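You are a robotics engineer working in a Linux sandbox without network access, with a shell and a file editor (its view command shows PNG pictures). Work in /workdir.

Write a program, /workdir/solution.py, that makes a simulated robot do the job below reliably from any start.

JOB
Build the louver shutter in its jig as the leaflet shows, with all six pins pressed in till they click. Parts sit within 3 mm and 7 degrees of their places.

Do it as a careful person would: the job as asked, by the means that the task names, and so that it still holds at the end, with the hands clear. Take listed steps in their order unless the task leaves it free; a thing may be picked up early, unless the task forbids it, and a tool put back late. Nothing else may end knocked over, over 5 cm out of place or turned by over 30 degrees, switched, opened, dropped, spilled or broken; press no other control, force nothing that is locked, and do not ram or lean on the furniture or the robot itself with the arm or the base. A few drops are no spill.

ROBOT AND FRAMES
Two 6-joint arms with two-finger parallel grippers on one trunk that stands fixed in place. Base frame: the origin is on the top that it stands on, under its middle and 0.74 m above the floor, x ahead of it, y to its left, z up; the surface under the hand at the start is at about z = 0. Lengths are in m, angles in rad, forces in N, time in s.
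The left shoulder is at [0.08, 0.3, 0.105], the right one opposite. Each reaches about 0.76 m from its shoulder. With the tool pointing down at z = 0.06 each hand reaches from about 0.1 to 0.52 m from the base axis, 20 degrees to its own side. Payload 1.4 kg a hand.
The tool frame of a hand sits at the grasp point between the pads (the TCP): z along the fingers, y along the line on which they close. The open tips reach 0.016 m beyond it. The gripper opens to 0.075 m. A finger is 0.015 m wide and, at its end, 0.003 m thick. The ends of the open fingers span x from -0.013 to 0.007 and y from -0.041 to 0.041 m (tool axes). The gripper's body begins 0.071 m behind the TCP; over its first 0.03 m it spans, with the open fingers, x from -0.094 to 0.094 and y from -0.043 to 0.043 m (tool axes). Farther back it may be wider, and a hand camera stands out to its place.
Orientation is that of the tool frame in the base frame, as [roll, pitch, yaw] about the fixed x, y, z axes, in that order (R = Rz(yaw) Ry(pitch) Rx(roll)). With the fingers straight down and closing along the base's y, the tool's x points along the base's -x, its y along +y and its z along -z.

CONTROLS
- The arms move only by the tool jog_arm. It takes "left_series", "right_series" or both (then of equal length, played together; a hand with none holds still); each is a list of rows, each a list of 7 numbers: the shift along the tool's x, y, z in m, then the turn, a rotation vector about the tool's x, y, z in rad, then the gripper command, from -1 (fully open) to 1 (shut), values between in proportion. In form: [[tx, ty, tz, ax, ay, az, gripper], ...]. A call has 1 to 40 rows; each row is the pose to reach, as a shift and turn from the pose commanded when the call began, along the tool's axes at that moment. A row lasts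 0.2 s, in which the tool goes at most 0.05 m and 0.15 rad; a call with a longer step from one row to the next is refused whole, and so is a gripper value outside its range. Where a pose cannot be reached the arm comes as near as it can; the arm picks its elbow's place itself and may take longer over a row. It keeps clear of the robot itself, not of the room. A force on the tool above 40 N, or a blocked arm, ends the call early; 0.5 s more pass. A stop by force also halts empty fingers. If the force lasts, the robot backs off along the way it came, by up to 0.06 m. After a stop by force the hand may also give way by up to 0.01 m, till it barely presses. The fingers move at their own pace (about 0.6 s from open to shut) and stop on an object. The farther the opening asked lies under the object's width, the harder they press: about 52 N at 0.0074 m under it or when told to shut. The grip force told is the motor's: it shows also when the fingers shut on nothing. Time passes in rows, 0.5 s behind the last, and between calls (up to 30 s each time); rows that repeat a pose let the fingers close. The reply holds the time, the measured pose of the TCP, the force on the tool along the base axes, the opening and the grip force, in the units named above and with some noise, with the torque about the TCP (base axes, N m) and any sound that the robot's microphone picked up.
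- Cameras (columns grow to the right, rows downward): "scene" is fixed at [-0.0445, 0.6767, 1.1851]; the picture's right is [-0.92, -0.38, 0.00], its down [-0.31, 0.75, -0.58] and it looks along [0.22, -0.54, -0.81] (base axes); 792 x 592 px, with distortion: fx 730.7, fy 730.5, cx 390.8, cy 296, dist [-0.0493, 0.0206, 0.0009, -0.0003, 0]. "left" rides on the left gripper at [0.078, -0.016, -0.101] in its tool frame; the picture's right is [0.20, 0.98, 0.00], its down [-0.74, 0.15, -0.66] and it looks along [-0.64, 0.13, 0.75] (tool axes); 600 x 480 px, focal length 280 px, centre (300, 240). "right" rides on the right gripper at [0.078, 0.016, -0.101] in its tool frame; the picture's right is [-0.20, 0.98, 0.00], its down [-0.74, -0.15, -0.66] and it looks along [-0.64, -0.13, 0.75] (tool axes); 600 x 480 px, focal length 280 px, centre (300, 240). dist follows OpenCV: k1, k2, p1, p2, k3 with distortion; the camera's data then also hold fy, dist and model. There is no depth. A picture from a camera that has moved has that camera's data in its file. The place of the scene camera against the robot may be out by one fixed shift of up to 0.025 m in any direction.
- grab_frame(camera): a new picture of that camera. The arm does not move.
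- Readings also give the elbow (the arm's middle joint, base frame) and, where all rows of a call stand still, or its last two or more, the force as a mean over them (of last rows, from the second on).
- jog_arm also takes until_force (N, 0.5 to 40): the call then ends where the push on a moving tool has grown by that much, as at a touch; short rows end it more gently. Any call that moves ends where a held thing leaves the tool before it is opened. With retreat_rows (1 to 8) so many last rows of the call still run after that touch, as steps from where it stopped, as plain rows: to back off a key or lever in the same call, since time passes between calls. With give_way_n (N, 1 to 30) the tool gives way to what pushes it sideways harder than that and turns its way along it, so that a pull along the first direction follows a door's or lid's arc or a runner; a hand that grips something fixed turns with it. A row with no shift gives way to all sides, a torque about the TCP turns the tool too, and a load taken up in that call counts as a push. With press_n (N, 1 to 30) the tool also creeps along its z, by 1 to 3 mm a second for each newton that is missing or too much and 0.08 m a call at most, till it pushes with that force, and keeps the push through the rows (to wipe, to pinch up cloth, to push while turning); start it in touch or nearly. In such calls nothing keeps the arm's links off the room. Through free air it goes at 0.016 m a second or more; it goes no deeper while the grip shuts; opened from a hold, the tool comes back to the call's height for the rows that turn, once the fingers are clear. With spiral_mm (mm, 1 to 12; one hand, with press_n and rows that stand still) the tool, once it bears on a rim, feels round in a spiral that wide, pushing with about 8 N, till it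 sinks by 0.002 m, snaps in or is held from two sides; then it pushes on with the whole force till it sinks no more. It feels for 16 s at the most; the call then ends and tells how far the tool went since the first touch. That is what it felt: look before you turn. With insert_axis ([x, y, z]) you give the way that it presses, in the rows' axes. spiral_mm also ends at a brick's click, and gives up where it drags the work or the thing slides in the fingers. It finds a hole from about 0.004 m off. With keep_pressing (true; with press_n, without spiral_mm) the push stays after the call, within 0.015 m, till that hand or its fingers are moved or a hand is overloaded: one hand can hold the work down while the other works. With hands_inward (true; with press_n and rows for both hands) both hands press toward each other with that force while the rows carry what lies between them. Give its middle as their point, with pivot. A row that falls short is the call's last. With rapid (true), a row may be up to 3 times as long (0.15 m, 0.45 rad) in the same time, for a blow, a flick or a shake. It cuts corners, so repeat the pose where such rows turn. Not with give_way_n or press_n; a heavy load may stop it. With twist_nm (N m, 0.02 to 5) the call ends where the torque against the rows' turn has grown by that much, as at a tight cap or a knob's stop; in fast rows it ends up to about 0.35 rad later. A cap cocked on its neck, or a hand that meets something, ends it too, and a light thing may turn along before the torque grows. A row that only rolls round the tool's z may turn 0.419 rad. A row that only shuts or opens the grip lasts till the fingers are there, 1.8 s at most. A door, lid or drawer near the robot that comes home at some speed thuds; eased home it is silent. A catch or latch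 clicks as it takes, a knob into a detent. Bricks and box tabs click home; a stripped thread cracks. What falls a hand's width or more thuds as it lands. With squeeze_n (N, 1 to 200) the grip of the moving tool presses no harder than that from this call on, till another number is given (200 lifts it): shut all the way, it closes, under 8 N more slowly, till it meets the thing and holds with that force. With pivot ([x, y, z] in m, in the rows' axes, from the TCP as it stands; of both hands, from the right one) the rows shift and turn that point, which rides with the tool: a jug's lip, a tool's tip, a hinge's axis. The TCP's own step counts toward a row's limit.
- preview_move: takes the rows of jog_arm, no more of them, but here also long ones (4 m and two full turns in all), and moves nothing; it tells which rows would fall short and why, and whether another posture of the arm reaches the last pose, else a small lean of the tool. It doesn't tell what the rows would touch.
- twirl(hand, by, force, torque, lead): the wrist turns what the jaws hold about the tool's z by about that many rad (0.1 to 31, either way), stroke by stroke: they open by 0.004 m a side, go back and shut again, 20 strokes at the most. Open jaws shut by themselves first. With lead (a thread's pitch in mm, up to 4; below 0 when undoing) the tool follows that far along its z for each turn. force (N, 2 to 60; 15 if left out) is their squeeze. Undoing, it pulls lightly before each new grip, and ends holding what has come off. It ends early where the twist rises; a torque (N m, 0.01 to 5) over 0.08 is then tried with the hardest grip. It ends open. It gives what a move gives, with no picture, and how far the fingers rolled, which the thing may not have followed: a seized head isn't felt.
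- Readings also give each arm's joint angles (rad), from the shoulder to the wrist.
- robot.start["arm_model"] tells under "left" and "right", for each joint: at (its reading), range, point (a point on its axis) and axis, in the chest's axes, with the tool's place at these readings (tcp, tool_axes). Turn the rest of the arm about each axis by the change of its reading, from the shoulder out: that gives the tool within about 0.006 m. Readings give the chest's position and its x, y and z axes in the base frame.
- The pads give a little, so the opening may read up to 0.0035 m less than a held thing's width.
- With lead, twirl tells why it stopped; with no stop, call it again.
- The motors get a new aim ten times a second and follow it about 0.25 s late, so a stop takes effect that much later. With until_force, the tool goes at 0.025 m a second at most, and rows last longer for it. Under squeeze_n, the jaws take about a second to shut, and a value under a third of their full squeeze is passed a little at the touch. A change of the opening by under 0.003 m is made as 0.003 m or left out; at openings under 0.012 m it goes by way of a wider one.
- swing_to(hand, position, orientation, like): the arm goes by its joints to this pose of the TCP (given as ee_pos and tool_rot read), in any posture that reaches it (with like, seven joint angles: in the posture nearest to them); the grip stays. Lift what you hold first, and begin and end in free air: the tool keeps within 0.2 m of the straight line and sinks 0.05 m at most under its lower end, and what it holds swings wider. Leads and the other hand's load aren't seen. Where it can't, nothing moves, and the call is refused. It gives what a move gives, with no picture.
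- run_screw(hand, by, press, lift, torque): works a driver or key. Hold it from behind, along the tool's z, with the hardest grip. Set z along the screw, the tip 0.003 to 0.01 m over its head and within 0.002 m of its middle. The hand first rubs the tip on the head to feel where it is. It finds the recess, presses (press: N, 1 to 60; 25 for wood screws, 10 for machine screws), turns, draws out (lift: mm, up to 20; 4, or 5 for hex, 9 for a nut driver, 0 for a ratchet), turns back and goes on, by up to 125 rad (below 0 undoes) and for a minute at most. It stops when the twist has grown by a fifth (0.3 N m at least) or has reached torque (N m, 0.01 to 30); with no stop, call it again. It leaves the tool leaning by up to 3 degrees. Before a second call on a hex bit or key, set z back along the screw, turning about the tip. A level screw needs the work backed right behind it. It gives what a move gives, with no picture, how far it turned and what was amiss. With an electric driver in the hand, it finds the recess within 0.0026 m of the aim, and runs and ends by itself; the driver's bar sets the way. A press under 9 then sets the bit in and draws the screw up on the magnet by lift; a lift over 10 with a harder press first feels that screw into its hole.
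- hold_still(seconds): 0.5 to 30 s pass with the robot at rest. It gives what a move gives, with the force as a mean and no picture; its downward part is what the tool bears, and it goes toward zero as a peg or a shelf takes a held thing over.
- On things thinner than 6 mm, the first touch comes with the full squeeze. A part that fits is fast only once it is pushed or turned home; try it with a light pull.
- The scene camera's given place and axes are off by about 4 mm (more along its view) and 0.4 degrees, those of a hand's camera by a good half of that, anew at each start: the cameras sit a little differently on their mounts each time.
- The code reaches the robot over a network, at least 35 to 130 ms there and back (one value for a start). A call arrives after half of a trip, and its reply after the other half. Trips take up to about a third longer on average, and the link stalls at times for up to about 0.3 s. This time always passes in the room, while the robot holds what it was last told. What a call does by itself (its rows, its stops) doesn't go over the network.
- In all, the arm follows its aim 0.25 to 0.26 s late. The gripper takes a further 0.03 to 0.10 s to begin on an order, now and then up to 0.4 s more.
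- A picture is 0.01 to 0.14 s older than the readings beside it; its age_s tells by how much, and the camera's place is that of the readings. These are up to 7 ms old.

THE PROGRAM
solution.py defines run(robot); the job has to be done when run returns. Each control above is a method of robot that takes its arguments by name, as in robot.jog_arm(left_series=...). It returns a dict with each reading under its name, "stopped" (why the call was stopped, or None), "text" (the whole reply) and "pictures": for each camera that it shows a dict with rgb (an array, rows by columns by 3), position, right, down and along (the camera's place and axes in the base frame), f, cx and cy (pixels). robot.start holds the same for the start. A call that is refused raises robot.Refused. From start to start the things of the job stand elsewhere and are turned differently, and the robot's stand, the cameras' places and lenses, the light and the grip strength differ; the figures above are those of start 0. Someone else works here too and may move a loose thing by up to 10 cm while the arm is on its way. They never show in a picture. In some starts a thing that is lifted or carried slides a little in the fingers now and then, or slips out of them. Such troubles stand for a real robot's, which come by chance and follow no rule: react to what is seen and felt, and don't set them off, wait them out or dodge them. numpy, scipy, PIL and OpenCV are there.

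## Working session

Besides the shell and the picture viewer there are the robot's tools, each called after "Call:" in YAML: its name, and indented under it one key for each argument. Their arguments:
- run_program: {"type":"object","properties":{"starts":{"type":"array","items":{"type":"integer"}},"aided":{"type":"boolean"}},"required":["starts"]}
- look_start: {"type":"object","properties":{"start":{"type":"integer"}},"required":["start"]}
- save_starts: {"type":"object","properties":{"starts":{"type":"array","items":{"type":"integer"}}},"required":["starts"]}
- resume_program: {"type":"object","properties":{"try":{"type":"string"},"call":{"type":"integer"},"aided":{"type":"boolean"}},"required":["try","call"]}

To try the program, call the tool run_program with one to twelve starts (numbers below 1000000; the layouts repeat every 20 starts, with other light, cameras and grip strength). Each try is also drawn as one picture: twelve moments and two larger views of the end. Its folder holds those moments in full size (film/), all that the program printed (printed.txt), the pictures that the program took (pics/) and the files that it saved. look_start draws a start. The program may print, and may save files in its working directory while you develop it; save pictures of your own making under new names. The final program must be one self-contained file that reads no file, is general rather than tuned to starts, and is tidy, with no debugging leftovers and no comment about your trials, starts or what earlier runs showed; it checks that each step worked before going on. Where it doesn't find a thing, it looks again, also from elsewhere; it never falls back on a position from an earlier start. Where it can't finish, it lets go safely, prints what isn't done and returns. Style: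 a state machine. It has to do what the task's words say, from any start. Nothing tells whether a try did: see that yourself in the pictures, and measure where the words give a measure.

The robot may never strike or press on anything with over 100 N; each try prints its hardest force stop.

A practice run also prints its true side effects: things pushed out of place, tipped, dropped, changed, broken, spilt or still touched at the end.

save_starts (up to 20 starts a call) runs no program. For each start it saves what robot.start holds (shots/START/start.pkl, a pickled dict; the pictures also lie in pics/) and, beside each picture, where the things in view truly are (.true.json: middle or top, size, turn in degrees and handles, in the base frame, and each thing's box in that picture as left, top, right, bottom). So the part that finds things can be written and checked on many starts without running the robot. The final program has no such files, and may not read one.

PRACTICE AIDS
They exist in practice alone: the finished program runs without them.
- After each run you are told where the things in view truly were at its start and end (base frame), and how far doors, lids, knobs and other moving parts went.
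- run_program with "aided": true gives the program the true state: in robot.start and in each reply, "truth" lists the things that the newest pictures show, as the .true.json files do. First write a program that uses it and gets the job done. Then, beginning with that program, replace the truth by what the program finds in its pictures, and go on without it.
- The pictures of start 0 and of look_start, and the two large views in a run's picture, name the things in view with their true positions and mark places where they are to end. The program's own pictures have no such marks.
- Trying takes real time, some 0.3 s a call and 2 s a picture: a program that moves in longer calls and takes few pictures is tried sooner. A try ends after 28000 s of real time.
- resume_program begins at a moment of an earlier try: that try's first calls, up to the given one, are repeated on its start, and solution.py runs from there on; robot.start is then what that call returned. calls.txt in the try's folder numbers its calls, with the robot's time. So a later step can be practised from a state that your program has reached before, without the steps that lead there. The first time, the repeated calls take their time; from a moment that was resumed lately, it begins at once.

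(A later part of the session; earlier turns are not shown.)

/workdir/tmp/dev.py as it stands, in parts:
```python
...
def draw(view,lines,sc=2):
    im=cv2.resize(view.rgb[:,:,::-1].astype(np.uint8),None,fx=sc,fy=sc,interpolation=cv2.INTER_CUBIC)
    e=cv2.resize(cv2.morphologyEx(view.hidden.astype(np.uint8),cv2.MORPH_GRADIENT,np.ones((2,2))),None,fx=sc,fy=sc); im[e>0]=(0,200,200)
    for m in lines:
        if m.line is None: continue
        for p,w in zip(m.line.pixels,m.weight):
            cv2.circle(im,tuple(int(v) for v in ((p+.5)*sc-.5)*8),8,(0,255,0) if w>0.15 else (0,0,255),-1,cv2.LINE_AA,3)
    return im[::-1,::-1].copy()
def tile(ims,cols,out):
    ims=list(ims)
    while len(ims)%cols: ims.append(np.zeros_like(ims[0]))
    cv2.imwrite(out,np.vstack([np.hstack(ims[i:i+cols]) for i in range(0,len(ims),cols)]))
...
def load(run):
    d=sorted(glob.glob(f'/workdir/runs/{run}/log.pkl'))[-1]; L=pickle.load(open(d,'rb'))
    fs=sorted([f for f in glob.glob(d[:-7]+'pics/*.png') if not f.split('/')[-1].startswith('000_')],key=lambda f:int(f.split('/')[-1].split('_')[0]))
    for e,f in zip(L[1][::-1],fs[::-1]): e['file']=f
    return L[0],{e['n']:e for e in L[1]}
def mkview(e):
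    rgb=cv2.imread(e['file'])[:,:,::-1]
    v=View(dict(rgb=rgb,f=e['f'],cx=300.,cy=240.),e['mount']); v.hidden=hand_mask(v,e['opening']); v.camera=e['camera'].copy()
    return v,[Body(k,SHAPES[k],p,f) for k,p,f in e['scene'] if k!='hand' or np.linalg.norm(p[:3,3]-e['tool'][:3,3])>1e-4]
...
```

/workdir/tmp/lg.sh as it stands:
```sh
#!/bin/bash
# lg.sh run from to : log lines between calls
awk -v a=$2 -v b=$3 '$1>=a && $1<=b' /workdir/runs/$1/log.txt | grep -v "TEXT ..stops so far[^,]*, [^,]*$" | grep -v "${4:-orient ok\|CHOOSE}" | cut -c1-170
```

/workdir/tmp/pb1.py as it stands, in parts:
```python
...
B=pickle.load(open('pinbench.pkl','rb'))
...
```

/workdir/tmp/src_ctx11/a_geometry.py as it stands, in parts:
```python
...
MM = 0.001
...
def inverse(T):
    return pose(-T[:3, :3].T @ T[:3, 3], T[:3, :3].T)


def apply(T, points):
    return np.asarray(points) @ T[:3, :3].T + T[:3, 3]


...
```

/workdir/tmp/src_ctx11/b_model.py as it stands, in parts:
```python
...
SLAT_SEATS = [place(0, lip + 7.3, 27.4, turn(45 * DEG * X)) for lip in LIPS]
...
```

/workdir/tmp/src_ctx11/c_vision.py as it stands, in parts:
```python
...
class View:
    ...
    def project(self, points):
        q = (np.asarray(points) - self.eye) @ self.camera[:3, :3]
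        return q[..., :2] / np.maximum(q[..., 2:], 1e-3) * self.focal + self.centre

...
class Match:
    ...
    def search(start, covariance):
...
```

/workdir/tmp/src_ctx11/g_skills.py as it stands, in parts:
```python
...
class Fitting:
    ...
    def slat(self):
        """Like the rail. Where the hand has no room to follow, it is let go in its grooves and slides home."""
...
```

View /workdir/tmp/a.png

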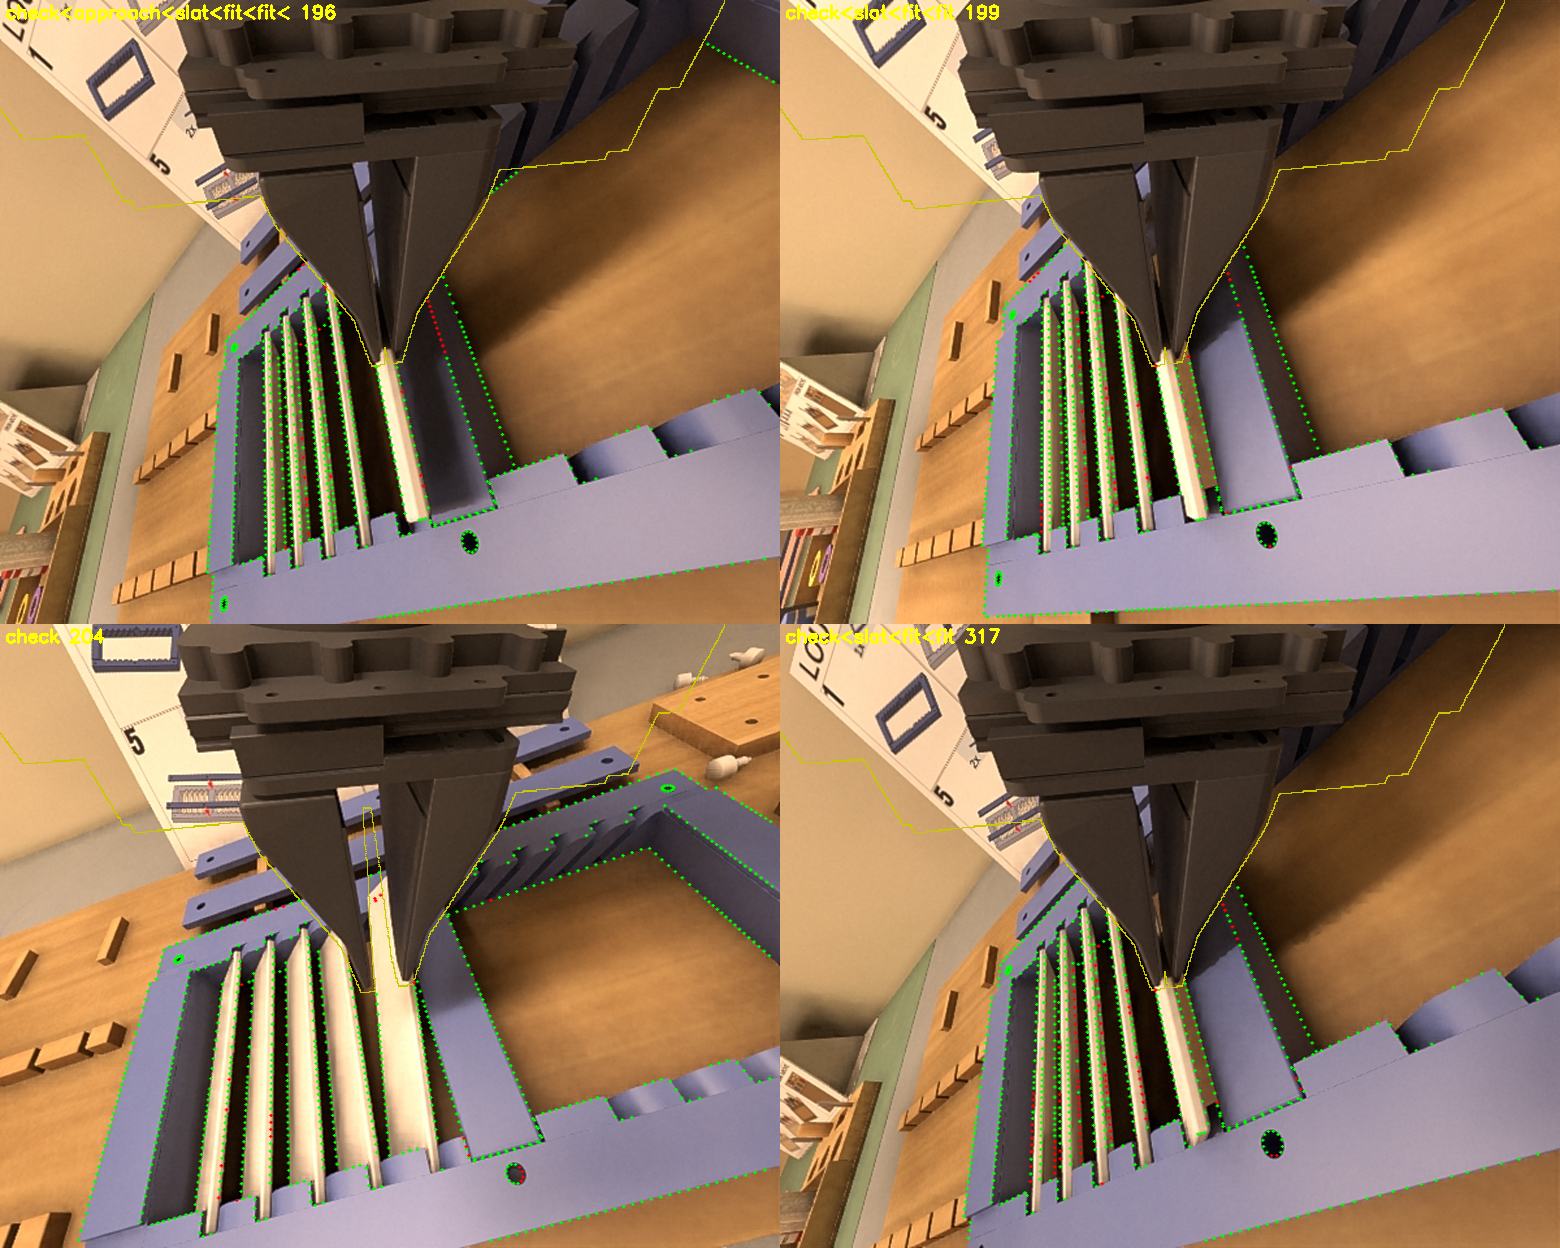

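```bash
cd /workdir/tmp; export OMP_NUM_THREADS=1; cat > j5.py <<'E'
import re,glob
import numpy as np
np.set_printoptions(precision=1,suppress=True,linewidth=200)
rows=[]; s=0.7071
for d in sorted(glob.glob('/workdir/runs/02[23678]_*')):
    L=open(d+'/log.txt').read().split('\n'); cur=None
    for l in L:
        if re.search(r' FIT .* slat',l): cur=dict(run=d[-11:],n=l.split()[0],job=int(l.split()[-1]),p=[],out=None,k=None,t=0); rows.append(cur)
        if cur is None: continue
        m=re.match(r'(\d+)\s+r push<slat.* miss \[(.*)\] F \[(.*)\]',l)
        if m: g=np.array(m[2].split(),float); cur['p'].append((g[0],s*(g[1]+g[2]),s*(g[2]-g[1]),g[3],s*(g[4]+g[5]),s*(g[5]-g[4]),np.linalg.norm(np.array(m[3].split(),float))))
        if 'slat held' in l and cur['p']: cur['k']=len(cur['p'])-1; cur['t']=float(l.split()[-2])
        if ' RECOVER ' in l: cur['out']=' '.join(l.split()[6:]); cur=None
        elif ' PRESS ' in l: cur['out']='press'; cur=None
        elif ' FETCH ' in l or ' SEARCH' in l: cur['out']='ok'; cur=None
ok=[r for r in rows if r['out']=='ok' and r['k'] is not None]
print('x beside above roll tilt yaw F')
for j in range(1,11):
    A=np.array([r['p'][r['k']] for r in ok if r['job']==j]); B=np.array([r['p'][-1] for r in ok if r['job']==j and len(r['p'])>r['k']+1]); print(j,len(A),A.mean(0),A.std(0),'yaw max %.1f'%A[:,5].max(),len(B),B.mean(0) if len(B) else '')
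for r in rows:
    if r['k'] is not None and (r['out']!='ok' or abs(r['p'][r['k']][5])>0.9): print(r['run'],r['n'],r['job'],r['out'][-22:],np.array(r['p'][r['k']]),r['t'],np.array(r['p'][-1]) if len(r['p'])>r['k']+1 else '')
E
python j5.py
```

```text
x beside above roll tilt yaw F
1 37 [ 4.6  1.5 -0.7  0.1 -1.2  0.1  2.9] [0.5 0.3 0.5 0.1 0.2 0.1 1.1] yaw max 0.3 37 [-0.1  0.6  0.7  0.1  0.1 -0.   2.9]
2 35 [ 4.9  1.4 -0.6  0.1 -1.3  0.1  2.8] [0.5 0.3 0.6 0.1 0.2 0.2 1.4] yaw max 0.6 35 [-0.1  0.5  0.8  0.1  0.1 -0.   2.7]
3 34 [ 4.9  1.4 -0.8  0.1 -1.3  0.2  2.7] [0.4 0.3 0.6 0.1 0.2 0.2 1.4] yaw max 0.5 34 [-0.2  0.6  0.6  0.1  0.   0.   2.8]
4 35 [ 4.8  1.3 -0.4  0.1 -1.3  0.1  2.5] [0.6 0.3 0.6 0.1 0.2 0.2 1.3] yaw max 0.9 35 [-0.1  0.3  0.2  0.1  0.  -0.   2.3]
5 37 [ 4.7  1.4 -0.7  0.2 -1.3  0.2  2.5] [0.5 0.4 0.6 0.2 0.2 0.2 1.4] yaw max 0.7 37 [-0.1  0.4  0.3  0.1  0.1  0.   2.2]
6 38 [ 4.8  1.3 -0.6  0.1 -1.2  0.2  2.6] [0.3 0.3 0.4 0.1 0.1 0.1 1.4] yaw max 0.4 38 [-0.3  0.5  0.4  0.1  0.1 -0.   2.7]
7 35 [ 4.7  1.4 -0.5  0.2 -1.2  0.2  2.8] [0.3 0.3 0.3 0.1 0.1 0.1 1.3] yaw max 0.4 35 [ 0.1  0.6  0.4  0.1  0.  -0.1  2.5]
8 35 [ 4.6  1.5 -0.5  0.2 -1.1  0.2  3.1] [0.4 0.3 0.3 0.2 0.2 0.1 1.4] yaw max 0.7 35 [-0.1  0.6  0.4  0.1  0.  -0.1  2.1]
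9 36 [ 4.6  1.4 -0.4  0.3 -1.   0.2  3.3] [0.6 0.4 0.3 0.2 0.2 0.3 1.5] yaw max 1.5 36 [-0.3  0.7  0.5  0.1  0.  -0.1  2.6]
10 34 [ 4.8  1.2 -0.2  0.3 -1.   0.4  1.8] [0.3 0.3 0.4 0.2 0.1 0.1 0.6] yaw max 0.6 0 
022_start12 182 5 at is not where it was [-2.3 10.1  1.3  2.6  1.2 -0.8  4.4] -0.6 [-7.9 14.9  3.3  3.9  3.1 -2.3  8.3]
022_start15 97 9 at is not where it was [ 0.2  3.4  0.6  1.   0.2 -0.6  2.6] -0.0 [-5.1  5.4  3.6  2.   1.6 -0.7 12.6]
/022_start2 106 9 ok [ 4.3  2.6 -0.1  0.9 -1.1  1.5  4.1] -3.9 [-1.4  0.2  0.8 -0.   0.2 -0.1  1.3]
023_start20 195 5  not enter its grooves [ 5.1  0.8  0.1  0.1 -1.3  0.2  2. ] -4.1 
023_start23 195 5  not enter its grooves [ 4.7  1.6  0.3  0.1 -1.2 -0.1  1.9] -4.3 
023_start24 281 10 press [ 5.4  1.1 -0.6  0.2 -1.1  0.7  2.5] -0.0 
023_start26 196 5  not enter its grooves [ 4.6  1.8  0.6  0.  -1.4 -0.1  1.2] -3.9 
023_start34 158 4 at is not where it was [-1.5  7.5  2.5  1.6  0.6 -0.9  7.8] -2.1 [-7.  10.5  4.7  2.4  2.8 -1.9 10. ]
026_start22 230 5  not enter its grooves [ 4.7  1.5 -0.1  0.2 -1.3  0.1  3.5] -2.9 
026_start36 211 5  not enter its grooves [ 3.8  2.5  0.6  0.2 -0.8  0.8  1.6] -11.3 
026_start37 69 1 he slat does not go in [ 5.7  3.6  1.3  0.6 -1.3 -0.8  5.8] 7.9 [-2.9  3.  12.8  0.8  1.4 -1.   2.9]
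026_start37 82 1 at is not where it was [ 2.2  9.1  2.3  2.3 -0.6 -0.4  4.3] 0.2 [-2.8 12.1  4.5  3.3  1.  -1.8 27.6]
026_start37 132 1  not enter its grooves [ 7.6  0.6  2.3  0.1 -1.6  0.4  9.8] 7.6 
026_start37 145 1  not enter its grooves [ 8.   0.4  2.9 -0.2 -1.9  0.2 11.9] 4.6 
026_start37 156 1  not enter its grooves [ 8.2  0.4  3.4 -0.2 -2.2  0.4 12.2] 4.0 
026_start37 166 1 d the slat in the hand [ 6.3  1.3  3.1 -0.  -1.9  0.1 10.6] 0.0 
026_start37 190 1  not enter its grooves [ 6.9  3.5  6.8  0.6 -1.6  2.  26.6] 2.9 
026_start37 201 1  not enter its grooves [ 7.   2.7  6.2  0.2 -1.6  2.  23.9] 3.0 
026_start37 211 1  not enter its grooves [ 6.8  2.5  5.8  0.2 -1.6  1.9 23. ] 4.3 
026_start40 265 9 he slat does not go in [ 1.6  3.5  0.8  0.8 -0.6 -1.1  4.8] 2.8 [-3.6  3.7  7.4  0.4  0.5 -1.2 30.9]
026_start40 278 9 t 9 is not in its seat [ 0.7  2.7  0.3  1.  -0.4  1.7  6.3] -7.5 [-1.   2.3  5.6  0.7  0.   1.  30.8]
026_start45 200 5  not enter its grooves [ 5.3  1.1 -0.3  0.  -1.2 -0.2  2.1] -4.5 
026_start45 213 5  not enter its grooves [ 4.1  1.4  0.4  0.1 -1.4  0.   2.4] -3.8 
027_start47 191 5 t 5 is not in its seat [ 5.   2.5 -0.7  1.  -1.2  1.5  2.7] -1.7 [-1.8  1.1  3.1  1.   0.7  1.1  7.6]
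027_start47 238 5  not enter its grooves [-1.9  3.   1.9  0.2  0.6 -1.2  5.1] -0.1 
027_start47 252 5  not enter its grooves [-1.9  2.4  1.8  0.3  0.6 -1.5  2.1] 0.1 
027_start47 263 5  not enter its grooves [-1.8  2.7  2.   0.3  0.4 -1.3  1.7] -0.0 
027_start47 275 5  not enter its grooves [-2.   3.2  1.8  0.2  0.6 -1.3  2.1] 0.0 
027_start47 286 5  not enter its grooves [-1.8  2.8  1.7  0.1  0.4 -1.3  2.3] 0.2 
027_start48 63 1  not enter its grooves [ 4.   2.  -0.4  0.6 -0.8  0.8  1.1] -7.3 
027_start50 274 9 he slat does not go in [ 5.3  2.5 -0.1  0.8 -1.1  1.1  4.3] -2.6 [-4.5  2.6  7.7  1.   1.1  0.6 32. ]
027_start52 133 3 press [ 3.3  2.7  0.   1.2 -0.6  1.5  4. ] -1.8 [-2.7  1.3  4.1  0.4  0.9 -0.4  5.6]
027_start56 204 5 t 5 is not in its seat [ 4.6  2.5 -0.4  1.1 -1.   1.7  5.5] -1.6 [-2.3  2.   0.8  0.9  0.4  1.3  6.8]
027_start57 173 4 ok [ 3.7  1.3  0.6  0.4 -1.1  0.9  1.6] -1.5 [-1.5  0.6  0.7  0.2  0.3  0.   0.9]
```

```bash
cd /workdir/tmp; export OMP_NUM_THREADS=1; rm -f a.png; python - <<'E'
from dev import *
ims=[]
for run,ns in (('027_start47',(208,216,226)),('027_start56',(217,222,228))):
    L,V=load(run); print([ (n,V[n]['tag'][:8]) for n in V if 200<n<236])
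    for n in ns:
        if n not in V: n=min(V,key=lambda k:abs(k-n))
        e=V[n]; v,S=mkview(e); im=draw(v,[],4); p=(v.size-1-v.project(np.array([0.03,0.035,0.04])))*4
        x,y=np.clip(p.astype(int)-(300,380),0,(2400-600,1920-760)); im=im[y:y+760,x:x+600].copy(); cv2.putText(im,'%s %d'%(run,n),(5,18),0,0.6,(0,255,255),2); ims.append(im)
tile(ims,3,'a.png')
E
```

```text
[(204, 'check'), (208, 'move_asi'), (216, 'sight<mo'), (218, 'move_asi'), (226, 'sight<mo'), (228, 'move_asi'), (234, 'sight<co')]
[(206, 'check<ap'), (209, 'check<ap'), (212, 'check<sl'), (217, 'check'), (222, 'move_asi'), (228, 'sight<mo'), (231, 'sight<co'), (235, 'pick_up<')]
```

View /workdir/tmp/a.png

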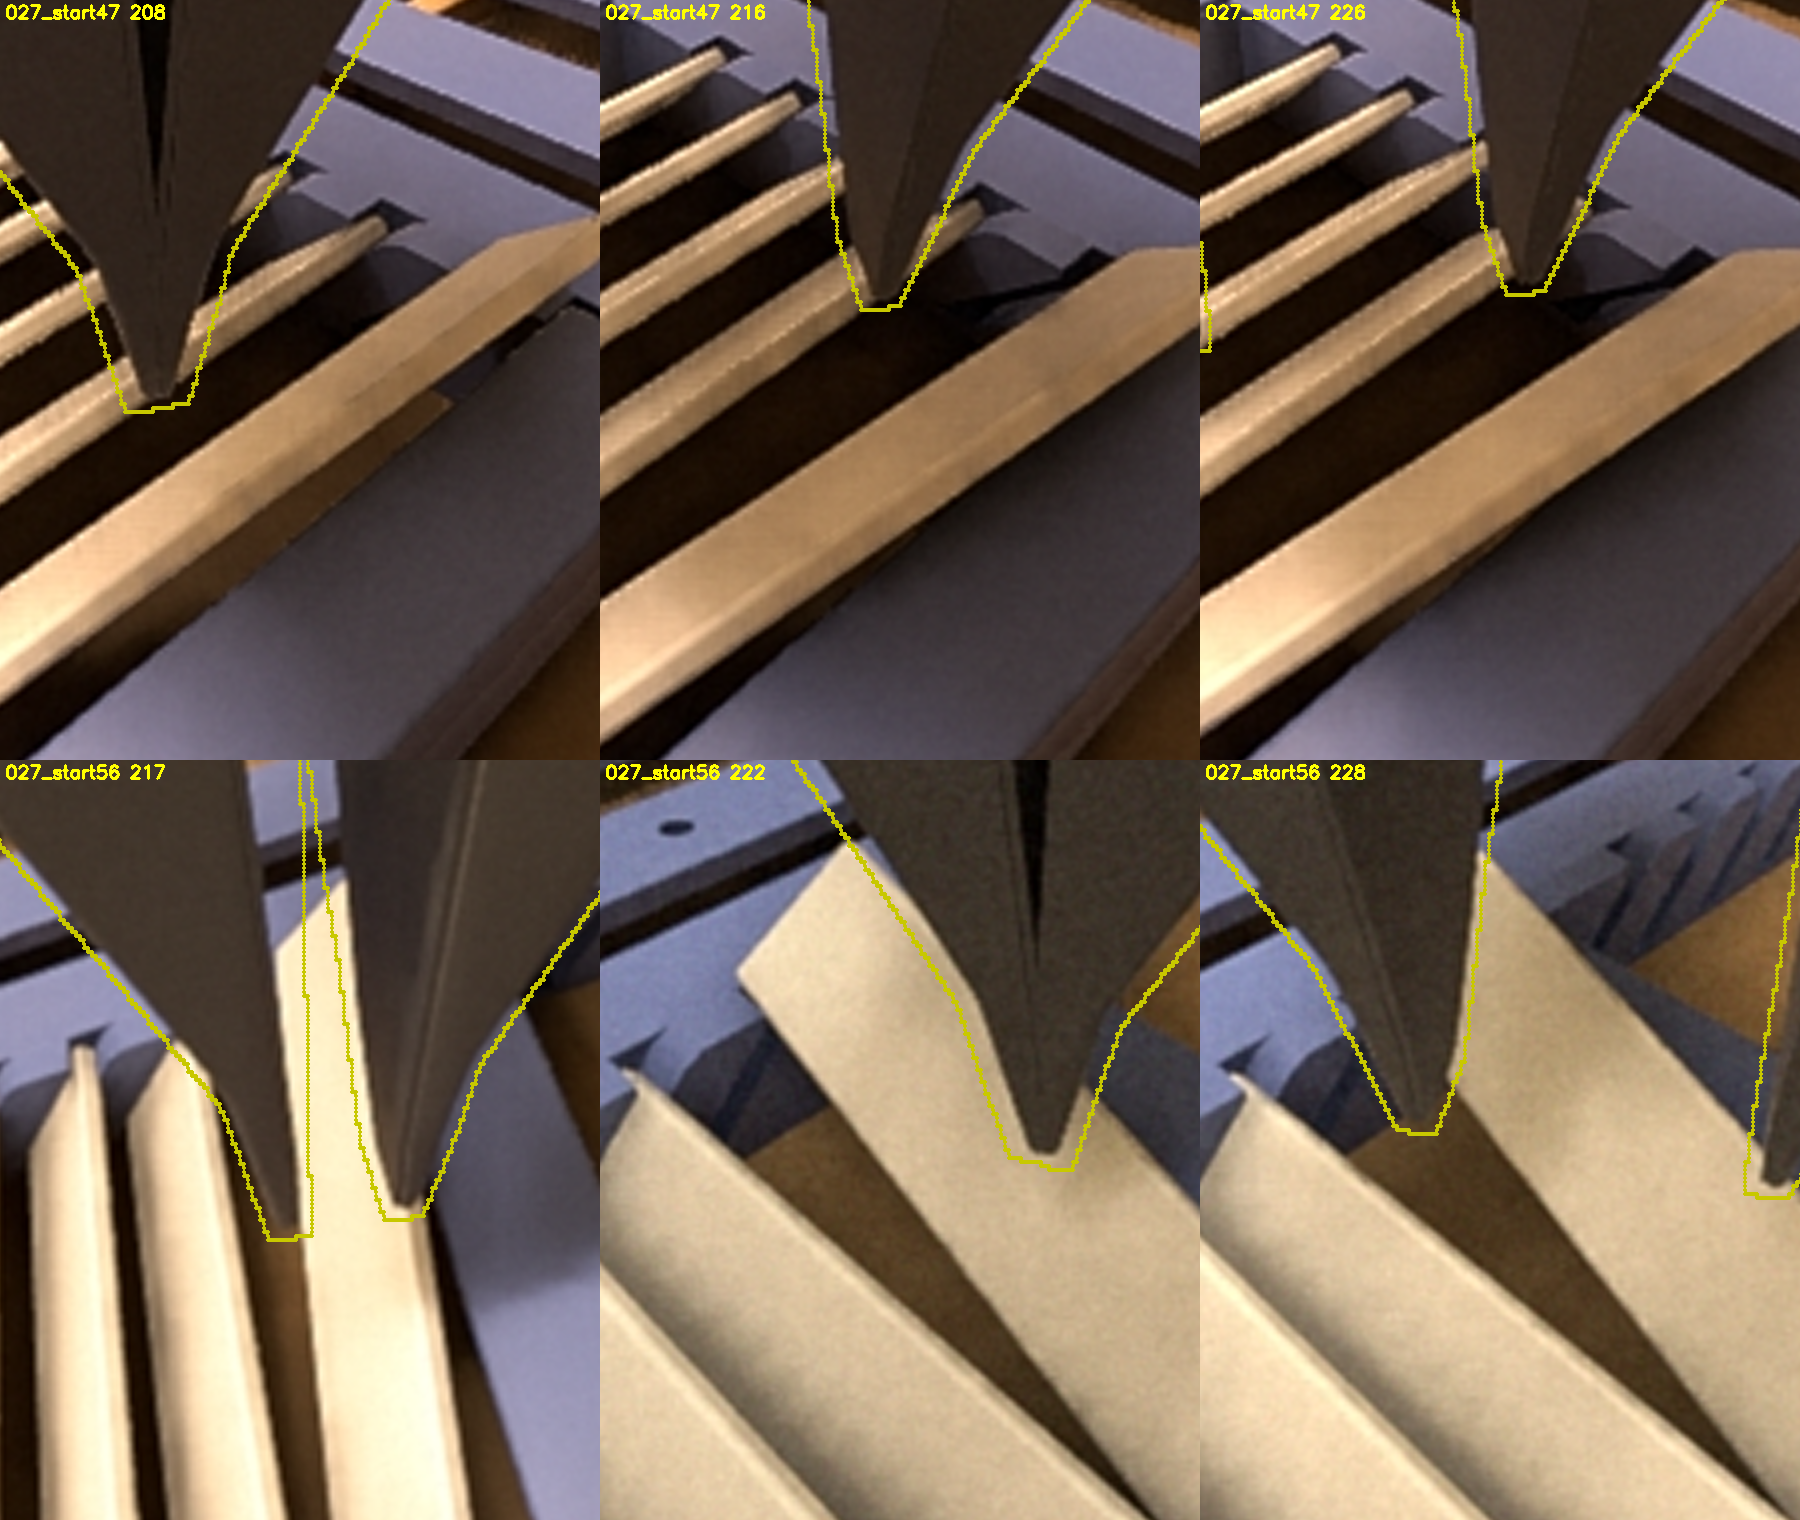

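```bash
cd /workdir/tmp; export OMP_NUM_THREADS=1; cat >> j5.py <<'E'
print('far end beside after first push / near end')
def fe(r): p=r['p'][r['k']-1]; return -1+p[1]+1.33*p[5], -1+p[1]-1.33*p[5], p[0], p[5], p[2]-1.33*p[4]
good=[r for r in rows if r['k'] and r['p'][r['k']][0]>3 and r['p'][r['k']][5]<0.95 and '37' not in r['run']]
for j in range(1,11):
    A=np.array([fe(r) for r in good if r['job']==j]); print(j,len(A),A.mean(0),A.std(0),np.sort(A[:,0])[-5:])
for r in rows:
    if r['k'] and r['p'][r['k']][5]>=0.8 and '37' not in r['run']: print(r['run'],r['n'],r['job'],np.array(fe(r)),'%.1f'%r['p'][r['k']][5])
E
python j5.py | sed -n '/far end beside/,$p'; ./lg.sh 027_start47 191 200 zzz;  ./lg.sh 027_start56 204 213 zzz; ./lg.sh 027_start50 274 283 zzz; ./lg.sh 027_start52 133 143 zzz
```

```text
far end beside after first push / near end
1 38 [1.3 0.2 4.6 0.4 1.1] [0.5 0.4 0.6 0.1 0.5] [1.9 1.9 2.  2.1 2.3]
2 35 [ 1.5 -0.   4.9  0.6  1.6] [0.6 0.3 0.6 0.2 0.8] [2.2 2.2 2.3 2.5 2.6]
3 34 [ 1.5 -0.1  5.   0.6  1.3] [0.5 0.4 0.4 0.2 0.6] [2.3 2.3 2.3 2.5 2.7]
4 35 [ 1.3 -0.1  4.9  0.5  2. ] [0.5 0.4 0.6 0.2 0.8] [2.  2.  2.  2.1 2.1]
5 44 [ 1.4 -0.1  4.8  0.6  1.7] [0.5 0.4 0.7 0.2 0.8] [2.  2.1 2.3 2.4 2.5]
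6 38 [ 1.6 -0.2  5.   0.7  1.5] [0.5 0.3 0.4 0.2 0.4] [2.3 2.4 2.6 2.7 2.7]
7 35 [ 1.6 -0.1  5.1  0.7  1.4] [0.4 0.4 0.3 0.1 0.4] [2.2 2.3 2.3 2.4 2.5]
8 35 [ 1.7 -0.2  5.   0.7  1.5] [0.4 0.3 0.4 0.1 0.3] [2.1 2.2 2.2 2.3 2.4]
9 34 [ 1.7 -0.1  4.9  0.7  1.4] [0.4 0.3 0.4 0.1 0.5] [2.2 2.3 2.4 2.6 2.8]
10 35 [ 1.3 -0.5  5.   0.7  1.6] [0.5 0.3 0.3 0.1 0.5] [1.9 2.  2.  2.2 2.3]
/022_start2 106 9 [ 2.3 -0.2  4.7  0.9  1.5] 1.5
026_start36 211 5 [1.2 0.1 2.1 0.4 1.9] 0.8
026_start40 278 9 [ 2.  -0.1  2.6  0.8  1.6] 1.7
027_start47 191 5 [2.  0.3 5.2 0.6 0.6] 1.5
027_start50 274 9 [2.3 0.2 4.8 0.8 1.2] 1.1
027_start52 133 3 [1.  0.3 4.1 0.3 0.7] 1.5
027_start56 204 5 [ 0.9 -0.5  5.   0.5  0.8] 1.7
027_start57 173 4 [ 0.4 -1.1  5.9  0.6  2.2] 0.9
191 FIT t=519 cpu=33 slat 5 
194    r check<approach<slat<fit<fit< orient ok 294 0.97 [-0.4 -0.3 -0.8 -0.2 0.2 -0.0]
194       slat held ok 33 0.85 18 / 32 0.80 15 [-0.7 0.1 0.0 -0.1 0.3 -0.0]
195    r settle<approach<slat<fit<fit miss [-0.4 0.4 -0.8 0.2 0.1 0.0] F [2.6 0.2 0.6] 0.004
196    r check<approach<slat<fit<fit< orient ok 254 0.95 [-0.1 0.0 -0.1 -0.0 0.0 0.0]
196       slat held ok 28 0.72 16 / 36 0.92 18 [-0.1 0.0 0.1 0.1 -0.1 0.1]
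197    r push<slat<fit<fit miss [5.2 2.1 1.0 0.1 -1.2 -0.3] F [0.8 0.0 1.3] 0.004
198    r push<slat<fit<fit miss [5.0 2.3 1.3 1.0 -1.9 0.2] F [0.0 -0.7 2.6] 0.004
199    r check<slat<fit<fit orient ok 247 0.96 [0.7 -0.4 0.8 -0.1 -0.1 -0.1]
199       slat held ok 36 0.97 15 / 36 0.95 18 [-0.4 0.1 -0.1 0.2 -1.7 0.2]
200    r push<slat<fit<fit miss [-1.8 -1.4 3.0 1.0 -0.3 1.3] F [-2.9 -5.2 4.7] 0.004
204 FIT t=535 cpu=33 slat 5 
206    r check<approach<slat<fit<fit< orient ok 289 0.97 [-0.8 0.5 -0.2 -0.0 0.1 0.1]
206       slat held ok 39 0.89 21 / 40 0.91 26 [-1.8 0.2 -0.2 -0.3 -0.2 0.1]
207    r settle<approach<slat<fit<fit miss [1.1 0.3 0.4 0.2 -0.0 0.1] F [-3.0 -0.2 0.7] 0.004
208    r settle<approach<slat<fit<fit miss [0.0 0.2 0.0 0.1 -0.2 0.1] F [-3.4 -0.6 -0.2] 0.004
209    r check<approach<slat<fit<fit< orient ok 239 0.93 [-0.0 0.1 0.1 0.0 -0.0 0.0]
209       slat held ok 43 0.98 28 / 43 0.98 29 [-0.1 0.1 0.1 0.1 -0.1 0.1]
210    r push<slat<fit<fit miss [5.0 1.4 0.3 0.1 -1.2 -0.5] F [1.3 1.9 1.3] 0.004
211    r push<slat<fit<fit miss [4.6 2.0 1.5 1.1 -1.9 0.5] F [2.3 -1.7 4.7] 0.004
212    r check<slat<fit<fit orient ok 234 0.95 [1.4 -0.6 0.9 -0.0 -0.3 -0.2]
212       slat held ok 34 0.92 12 / 33 0.97 17 [0.2 0.1 -0.1 0.1 -1.6 0.2]
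213    r push<slat<fit<fit miss [-2.3 0.8 2.0 0.9 -0.6 1.2] F [1.4 -2.7 6.1] 0.004
274    r pick_up<fetch orient ok 320 0.85 [0.1 -0.8 -0.2 -0.0 -0.0 -0.3]
274       slat held ok 46 0.98 35 / 46 0.98 34 [-0.0 0.0 -0.2 -0.1 -0.2 -0.1]
274 ROUTE t=737 cpu=44 slat 9 
274 FIT t=737 cpu=44 slat 9 
276    r check<approach<slat<fit<fit< orient ok 265 0.88 [0.2 0.1 0.2 0.0 -0.1 -0.0]
276       slat held ok 30 0.64 15 / 30 0.65 22 [-0.1 0.0 0.0 0.1 -0.2 0.0]
277    r settle<approach<slat<fit<fit miss [-0.0 -0.2 -0.0 -0.1 0.0 -0.0] F [0.6 0.6 -0.4] 0.004
278    r check<approach<slat<fit<fit< orient ok 249 0.86 [-0.3 0.2 -0.2 -0.0 0.0 0.1]
278       slat held ok 30 0.65 24 / 34 0.74 23 [0.1 0.1 0.1 0.1 -0.2 0.0]
279    r push<slat<fit<fit miss [4.8 2.0 1.2 0.3 -1.5 -0.4] F [2.8 -1.5 -0.8] 0.004
280    r push<slat<fit<fit miss [5.3 1.8 1.7 0.8 -1.5 -0.0] F [-2.3 -1.1 3.5] 0.004
281    r check<slat<fit<fit orient ok 272 0.90 [0.2 -0.1 0.1 -0.0 -0.2 0.0]
281       slat held ok 37 0.95 12 / 36 0.97 17 [-0.2 0.1 -0.1 0.2 -2.6 0.2]
282    r push<slat<fit<fit miss [-4.5 -3.6 7.3 1.0 0.3 1.2] F [3.6 -22.6 22.4] 0.004
283 RECOVER t=768 cpu=45 slat 9 the slat does not go in
133 FIT t=349 cpu=22 slat 3 
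135    r check<approach<slat<fit<fit< orient ok 240 0.96 [-0.9 0.6 0.0 -0.0 0.0 0.2]
135       slat held ok 36 0.90 18 / 34 0.83 16 [-0.9 0.1 -0.1 -0.2 -0.2 0.0]
136    r settle<approach<slat<fit<fit miss [-0.1 0.0 -0.2 -0.0 0.0 0.1] F [-2.8 -0.7 -0.7] 0.0038
137    r check<approach<slat<fit<fit< orient ok 198 0.93 [-0.2 0.0 -0.1 -0.0 0.0 0.0]
137       slat held ok 29 0.72 17 / 32 0.78 14 [0.0 -0.0 0.0 0.0 -0.1 0.1]
138    r push<slat<fit<fit miss [4.1 1.3 1.0 0.5 -0.7 -0.3] F [1.1 0.1 -0.4] 0.0038
139    r push<slat<fit<fit miss [3.3 1.9 1.9 1.2 -1.5 0.6] F [2.1 -1.0 3.2] 0.0038
140    r check<slat<fit<fit orient ok 166 0.92 [2.0 -0.2 -0.4 0.1 -0.2 -0.2]
140       slat held ok 29 0.76 12 / 32 0.84 16 [-0.8 0.1 -0.2 0.1 -1.8 0.2]
141    r push<slat<fit<fit miss [-2.7 -2.0 3.8 0.4 0.9 0.4] F [2.2 -3.9 3.4] 0.0038
143 CHECK t=383 cpu=24 slat 3 
```

```bash
cd /workdir; cat src/e_arm.py
```

```text
# ---------------------------------------------------------------- the arms

class Trouble(Exception):
    """A step did not work out; the state machine decides what to try next."""


class Missing(Trouble):
    """A part is not where it was taken to be."""

    def __init__(self, part):
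        super().__init__(f"a {part.kind} is not where it was")
        self.part = part


def read_pose(reply, side):
    return pose(reply[side + "_ee_pos"], Rotation.from_euler("xyz", reply[side + "_tool_rot"]).as_matrix())


def camera_pose(picture):
    axes = np.c_[picture["right"], picture["down"], picture["along"]]
    return pose(picture["position"], Rotation.from_matrix(axes).as_matrix())


class Arm:
    """Moves one hand to true poses in the jig's frame, allowing for its joints' errors and friction."""

    STICTION = np.array([4, 7, 7, 14, 13, 11]) * 1e-3       # how far a command may lead a joint that stands still
    SIGNS = np.array(list(product(SIDES, repeat=6)))

    def __init__(self, robot, side, scene):
        start = robot.start
        self.robot, self.side, self.scene = robot, side, scene
        self.aim = read_pose(start, side)                   # the pose last commanded
        self.mount = inverse(self.aim) @ camera_pose(start["pictures"][side])
        self.chain = Chain(start["arm_model"][side], pose(start["chest position"], np.transpose(start["chest axes"])), self.mount[:3, 3])
        self.model = Calibration(self.chain, np.eye(4), self.chain.solve(self.aim)[0])
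        self.bias = np.zeros(6)
        self.asked = self.opening = start[side + "_opening"]
        self.reply, self.heard = start, ""
        self.held, self.in_hand, self.grip = None, np.eye(4), None
        self.play = 1.0                                     # how unsure the held part's place in the fingers is
        self.failures = []                                  # poses at which a pick came to nothing
        self.hand = Body("hand", hand_shape(75), pose(Z))
        scene.append(self.hand)

    @property
    def tool(self):
        return self.model.tool()

    @property
    def others(self):
        return [body for body in self.scene if body not in (self.held, self.hand)]

    @property
    def force(self):
        return np.linalg.norm(self.reply[self.side + "_wrist_force"])

    def reaches(self, T, margin=0.02):
        return self.model.margin(T) > margin

    def take_reading(self, reply, strained=False):
        self.reply, self.opening = reply, reply[self.side + "_opening"]
        self.heard += str(reply.get("heard", ""))
        self.model.follow(self.chain.solve(read_pose(reply, self.side))[0], strained)
        self.carry()

    def carry(self):
        self.hand.pose, self.hand.shape = self.tool, hand_shape(round(self.opening / MM))
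        if self.held is not None:
            self.held.pose, self.held.aloft = self.tool @ self.in_hand, True

    def hold(self, body, in_hand):
        self.held, self.in_hand = body, in_hand
        self.carry()

    def jog(self, aims, strained=False, **options):
        """Sends commanded poses as rows, with more rows in between where a step is too long."""
        grip = float(np.clip(1 - 2 * self.asked / FULL_OPENING, -1, 1))
        steps = []
        for before, aim in zip([self.aim] + aims, aims):
            size = gap(before, aim)
            count = int(max(np.linalg.norm(size[:3]) / 0.045, np.linalg.norm(size[3:]) / 0.14)) + 1
            steps += [between(before, aim, (k + 1) / count) for k in range(count)]
        for first in range(0, len(steps), 40):
            moves = [inverse(self.aim) @ aim for aim in steps[first:first + 40]]
            rows = [[*map(float, move[:3, 3]), *map(float, turn_of(move[:3, :3])), grip] for move in moves]
            reply = self.robot.jog_arm(**{self.side + "_series": rows}, **options)
            self.aim = steps[first + len(rows) - 1]
            self.take_reading(reply, strained)
            if reply["stopped"]:
                self.aim = read_pose(reply, self.side)
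                self.take_reading(self.robot.hold_still(seconds=0.8), strained)
            if self.held is not None and self.opening < self.grip.width - 4 * MM:
                part, self.held = self.held, None
                raise Missing(part)
            if reply["stopped"]:
                return False
            if "out of reach" in reply["text"]:
                self.anchor()
                return first + 40 >= len(steps)
        return True

    def anchor(self):
        """Commands the pose that the tool has, so that it is known again what the rows count from."""
        self.aim = read_pose(self.reply, self.side)
        position, orientation, joints = (self.reply[self.side + name] for name in ("_ee_pos", "_tool_rot", "_joint angles"))
        self.take_reading(self.robot.swing_to(hand=self.side, position=position, orientation=orientation, like=joints))

    def follow(self, path, tremor=(), **options):
        """Takes the joints along a path. A tremor, which hardly moves the tool, frees them from their friction."""
        path = np.array(path) + self.bias
        if len(tremor):
            tool, points, axes = self.chain.forward(path[-1])
            patterns = self.SIGNS * self.STICTION
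            quietest = np.linalg.norm(patterns @ np.cross(axes, tool[:3, 3] - points), axis=1).argmin()
            path += np.outer(tremor * (-1) ** np.arange(len(path)), patterns[quietest])
        return self.jog([self.chain.forward(q)[0] for q in path], **options)

    def line(self, goals, step):
        """The joints' path along straight lines as far as it is in reach, and whether all of it is."""
        steps = [self.tool]
        for goal in goals:
            before = steps[-1]
            size = gap(before, goal)
            count = int(max(np.linalg.norm(size[:3]), 0.1 * np.linalg.norm(size[3:])) / step) + 1
            steps += [between(before, goal, (k + 1) / count) for k in range(count)]
        margin = self.model.margin(np.array(steps))
        reached = np.cumprod(margin[1:] > min(margin[0], 0) - 0.02).sum()
        return [self.model.readings_for(T) for T in steps[1:reached + 1]], reached == len(steps) - 1

    def slide(self, goal, step=0.006):
        """Moves briskly in a straight line toward the goal, as far as the arm reaches."""
        path = self.line([goal], step)[0]
        return bool(path) and self.follow(path)

    def creep(self, *goals, step=0.002, tremor=2.0, **options):
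        """Moves slowly and exactly through the goals, with a tremor that dies away at the last."""
        path, whole = self.line(goals, step)
        if not whole:
            raise Trouble("a straight move is out of reach")
        return self.follow(path + path[-1:] * 11, np.r_[np.full(len(path), tremor), np.linspace(tremor, 0, 12)[1:]], **options)

    def settle(self, goal, tolerance=1.2 * MM, step=0.004):
        """Creeps to a pose in free air until the readings say that it is reached, and learns how the arm droops."""
        for _ in range(4):
            if not self.creep(goal, step=step, tremor=2.4):
                raise Trouble("the arm was stopped")
            miss = gap(self.tool, goal)
            self.bias += 0.3 * np.clip(self.model.readings_for(goal) - self.model.q, -0.006, 0.006)
            if np.linalg.norm(miss[:3]) + 0.04 * np.linalg.norm(miss[3:]) < tolerance:
                return
            self.make_sure_of(goal, 0.007)

    def outer_points(self):
        points = np.concatenate([hand_points(round(max(self.opening, self.asked) / MM)), WRIST])
        if self.held is not None:
            points = np.concatenate([points, apply(self.in_hand, self.held.shape.points)])
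        return points

    def way_to(self, goal):
        """A path of the joints through free air: straight, or with the shoulder raised, or bent at random."""
        start, end = self.model.q, self.model.readings_for(goal)
        count = int(max(np.linalg.norm(gap(self.tool, goal)[:3]) / 0.025, np.abs(end - start).max() / 0.1)) + 3
        points, others = self.outer_points(), self.others
        bends = [-lift * np.eye(6)[1] for lift in np.arange(0, 0.5, 0.05)]
        bends += [RANDOM.normal((0, -0.15, 0, 0, 0, 0), size * np.array([1, 1, 1, 1, 1, 2])) for size in np.linspace(0.1, 0.4, 150)]
        for k, bend in enumerate(bends):
            phase = np.linspace(0, np.pi, count + 1 + int(np.abs(bend).max() / 0.04))
            path = start + np.outer((1 - np.cos(phase)) / 2, end - start) + np.outer(np.minimum(1.6 * np.sin(phase), 1), bend)
            margin = self.chain.margin(path)
            if margin.min() < min(margin[0], margin[-1], 0) - 0.03:
                continue
            steps = np.array([self.model.tool_at(q) for q in path])
            room = clearance(apply_each(steps, points), others).min(1)
            slopes = [room[end] + 0.2 * np.linalg.norm(steps[:, :3, 3] - steps[end, :3, 3], axis=1) for end in (0, -1)]
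            if np.all(room > np.minimum(np.minimum(*slopes), 0.025 if k < 60 else 0.014) - 0.002):
                return path[1:]
        raise Trouble("there is no free way")

    def travel(self, goal):
        if not self.reaches(goal, 0):
            raise Trouble("a pose is out of reach")
        if not self.follow(self.way_to(goal)):
            raise Trouble("the arm was stopped on its way")
        self.make_sure_of(goal, 0.02)

    def make_sure_of(self, goal, tolerance):
        """Where the robot keeps the hand from a pose, that posture is shunned from now on."""
        if np.linalg.norm(gap(self.tool, goal)[:3]) > tolerance:
            self.model.shunned.append(self.model.readings_for(goal))
            raise Trouble("the arm falls short")

    def open_to(self, opening):
        self.asked = opening
        self.jog([self.aim] * 3)

    def let_go(self, opening):
        if self.held is not None:
            self.held.aloft, self.held = False, None
        self.open_to(opening)

    def withdraw(self, distance):
        self.slide(self.tool @ pose(distance * self.grip.away))

    def rise(self, distance):
        self.slide(shifted(self.tool, distance * Z), step=0.005)

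    @contextmanager
    def backing_off(self, distance):
        """Whatever goes wrong at close quarters, the hand first leaves the way it came."""
        try:
            yield
        except Trouble:
            self.withdraw(distance)
            raise

    def park(self):
        spot = np.array([-0.02, 0.43 if self.side == "left" else -0.43, 0.14])
        outward = spot - apply(self.model.base, self.chain.points[0])
        goal = pose(spot, upright(np.arctan2(outward[1], outward[0]), 0.12))
        if np.linalg.norm(gap(self.tool, goal)[:3]) > 0.03:
            self.travel(goal)

    def view_of(self, picture):
        view = View(picture, self.mount)
        view.hidden = hand_mask(view, self.opening)
        view.camera = self.tool @ self.mount
        return view

    def picture(self):
        time.sleep(0.15)                                    # a picture is older than the readings beside it
        return self.robot.grab_frame(camera=self.side)["pictures"][self.side]

    def snap(self):
        return self.view_of(self.picture())

    def orient(self, view, landmarks, play, widen=1.0):
        """Corrects the arm's calibration by the landmarks as the view shows them; tells whether it did."""
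        rest = [body for body in self.others if body not in landmarks]
        doubt = widen * (2 * self.model.doubt(view.eye) + spread(0.5, 0.15) + play)
        match = locate_camera(view, landmarks, rest, [] if self.held is None else [self.held], doubt)
        good = match.count >= (45 if len(landmarks) == 1 else 30) and match.share > 0.55
        if good:
            self.model.learn(self.mount, view.camera, match.information, play)
            self.carry()
        view.camera = self.tool @ self.mount
        return good

    def look(self, frame=None):
        """Takes a picture and orients the arm by the jig, or by the frame, which has some play in it, if enough of that shows."""
        view, jig = self.snap(), [body for body in self.scene if body.fixed]
        view.oriented = (frame is not None and self.orient(view, [frame], FRAME_PLAY)
                         or self.orient(view, jig, 0) or self.orient(view, jig, 0, 10))
        return view

    def find_jig(self, picture):
        """Calibrates the camera on the fingers and finds the jig without knowing where it stands."""
        mount, match = locate_mount(picture, self.mount, self.opening)
        if match.share < 0.75:
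            return False
        self.mount = mount
        view = self.view_of(picture)
        camera = view.camera = self.chain.forward(self.model.q)[0] @ mount
        shown = [body for body in self.scene if len(body.shape.edges)]
        tried = []
        for guess in jig_guesses(view, shown):
            view.camera = inverse(guess) @ camera
            match = locate_camera(view, shown, [], [], spread(12, 2.5))
            tried.append((match.count * match.share, match, view.camera, guess))
        _, match, camera, guess = max(tried, key=lambda t: t[0])
        if match.count < 200 or match.share < 0.7:
            return False
        self.model = Calibration(self.chain, pose(-guess[:3, 3]), self.model.q)
        self.model.learn(mount, camera, match.information)
        self.carry()
        return True
```

```bash
cd /workdir/tmp; export OMP_NUM_THREADS=1; cat > j6.py <<'E'
from dev import *
import re
np.set_printoptions(precision=1,suppress=True,linewidth=200)
R=[]
for d in sorted(glob.glob('/workdir/runs/%s_*'%sys.argv[1])):
    run=d.split('/')[-1]; V=load(run)[1]; log=open(d+'/log.txt').read().split('\n')
    for n,e in V.items():
        if not e['tag'].startswith('check<slat'): continue
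        fr=next(p for k,p,_ in e['scene'] if k=='frame'); st=min((p for k,p,_ in e['scene'] if k=='slat'),key=lambda p:np.linalg.norm(p[:3,3]-e['tool'][:3,3]))
        j=int([l for l in log if ' FIT ' in l and int(l.split()[0])<n][-1].split()[-1])
        nxt=next(l for l in log if re.match(r'\d+ (RECOVER|PRESS|FETCH|SEARCH)',l) and int(l.split()[0])>=n)
        P=apply(inverse(fr@SLAT_SEATS[j-1])@st,np.outer((76,-76),X)*MM)/MM; P=P[np.argsort(-np.linalg.norm(apply(fr@SLAT_SEATS[j-1],P*MM)-e['camera'][:3,3],axis=1))]
        R.append((run,n,j,np.r_[P[:,0].mean(),P[:,1],P[:,2]],' '.join(nxt.split()[1:2]+nxt.split()[-3:]) if 'FETCH' not in nxt else 'ok'))
A=np.array([r[3] for r in R if r[4]=='ok']); print('x, b far, b near, h far, h near',len(A)); print(np.percentile(A,(0,2,10,50,90,98,100),axis=0))
for r in R:
    if r[4]!='ok' or np.abs(r[3][1:3]).max()>1.5: print(*r)
E
python j6.py '02[67]'
```

```text
x, b far, b near, h far, h near 229
[[-3.8 -0.4 -0.6 18.9 15.1]
 [-3.3 -0.2 -0.5 23.  18. ]
 [-1.6  0.  -0.3 23.8 18.9]
 [-0.7  0.4  0.1 25.1 20.2]
 [-0.2  0.8  0.4 26.4 21.5]
 [ 0.2  1.1  0.7 27.9 21.9]
 [ 0.8  1.8  1.  28.4 22.9]]
026_start22 239 5 [ 1.2  0.8  0.2 30.  18.1] RECOVER enter its grooves
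026_start36 219 5 [ 1.4  3.7  1.2 36.9  4.9] RECOVER enter its grooves
026_start36 229 5 [-3.   1.5  0.9 25.9 20.3] ok
026_start37 77 1 [-5.7  1.1  3.5  8.5 25. ] RECOVER not go in
026_start37 93 1 [-3.4  9.1 10.5 20.9 19.8] RECOVER where it was
026_start37 142 1 [ 1.3 -0.  -1.1 17.5 32.6] RECOVER enter its grooves
026_start37 153 1 [ 3.2 -0.1 -1.7 24.3 30.6] RECOVER enter its grooves
026_start37 163 1 [ 3.7 -0.1 -1.6 26.4 30.4] RECOVER enter its grooves
026_start37 174 1 [ 1.5  0.1  0.4 30.9 25.1] RECOVER in the hand
026_start37 198 1 [ 0.4  5.8 -0.6 31.  33.3] RECOVER enter its grooves
026_start37 208 1 [ 2.8  5.4 -0.8 30.3 32.7] RECOVER enter its grooves
026_start37 218 1 [ 2.2  5.4 -0.8 27.9 33.9] RECOVER enter its grooves
026_start40 274 9 [-5.6  1.5  3.2 15.3 20.1] RECOVER not go in
026_start40 286 9 [ 3.6  4.3 -0.2 27.6  5.4] RECOVER in its seat
026_start45 210 5 [ 2.2  0.3  0.4 32.1 16.7] RECOVER enter its grooves
026_start45 221 5 [-3.5  0.2  0.4 32.3 17.9] RECOVER enter its grooves
027_start44 259 8 [-1.6  1.8  0.5 27.8 17.3] ok
027_start47 199 5 [-0.2  4.3  1.  27.5 19.5] RECOVER in its seat
027_start47 249 5 [-8.   1.4  5.3 19.5 20.6] RECOVER enter its grooves
027_start47 260 5 [-9.1  0.7  5.2 19.1 20.6] RECOVER enter its grooves
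027_start47 272 5 [-8.4  1.   5.2 19.5 20.4] RECOVER enter its grooves
027_start47 283 5 [-8.7  1.1  5.2 19.3 20.6] RECOVER enter its grooves
027_start47 294 5 [-8.7  1.   5.2 19.2 20.8] RECOVER enter its grooves
027_start48 70 1 [-0.6  1.9  0.4 36.  14.1] RECOVER enter its grooves
027_start50 281 9 [-0.9  3.4  1.  28.7 18.6] RECOVER not go in
027_start52 140 3 [-0.5  4.   0.7 26.7 19.4] PRESS cpu=24 slat 3
027_start56 212 5 [-0.7  4.8  0.7 28.2 20.3] RECOVER in its seat
027_start57 181 4 [-2.8  1.5 -0.  28.4 21.2] ok
```

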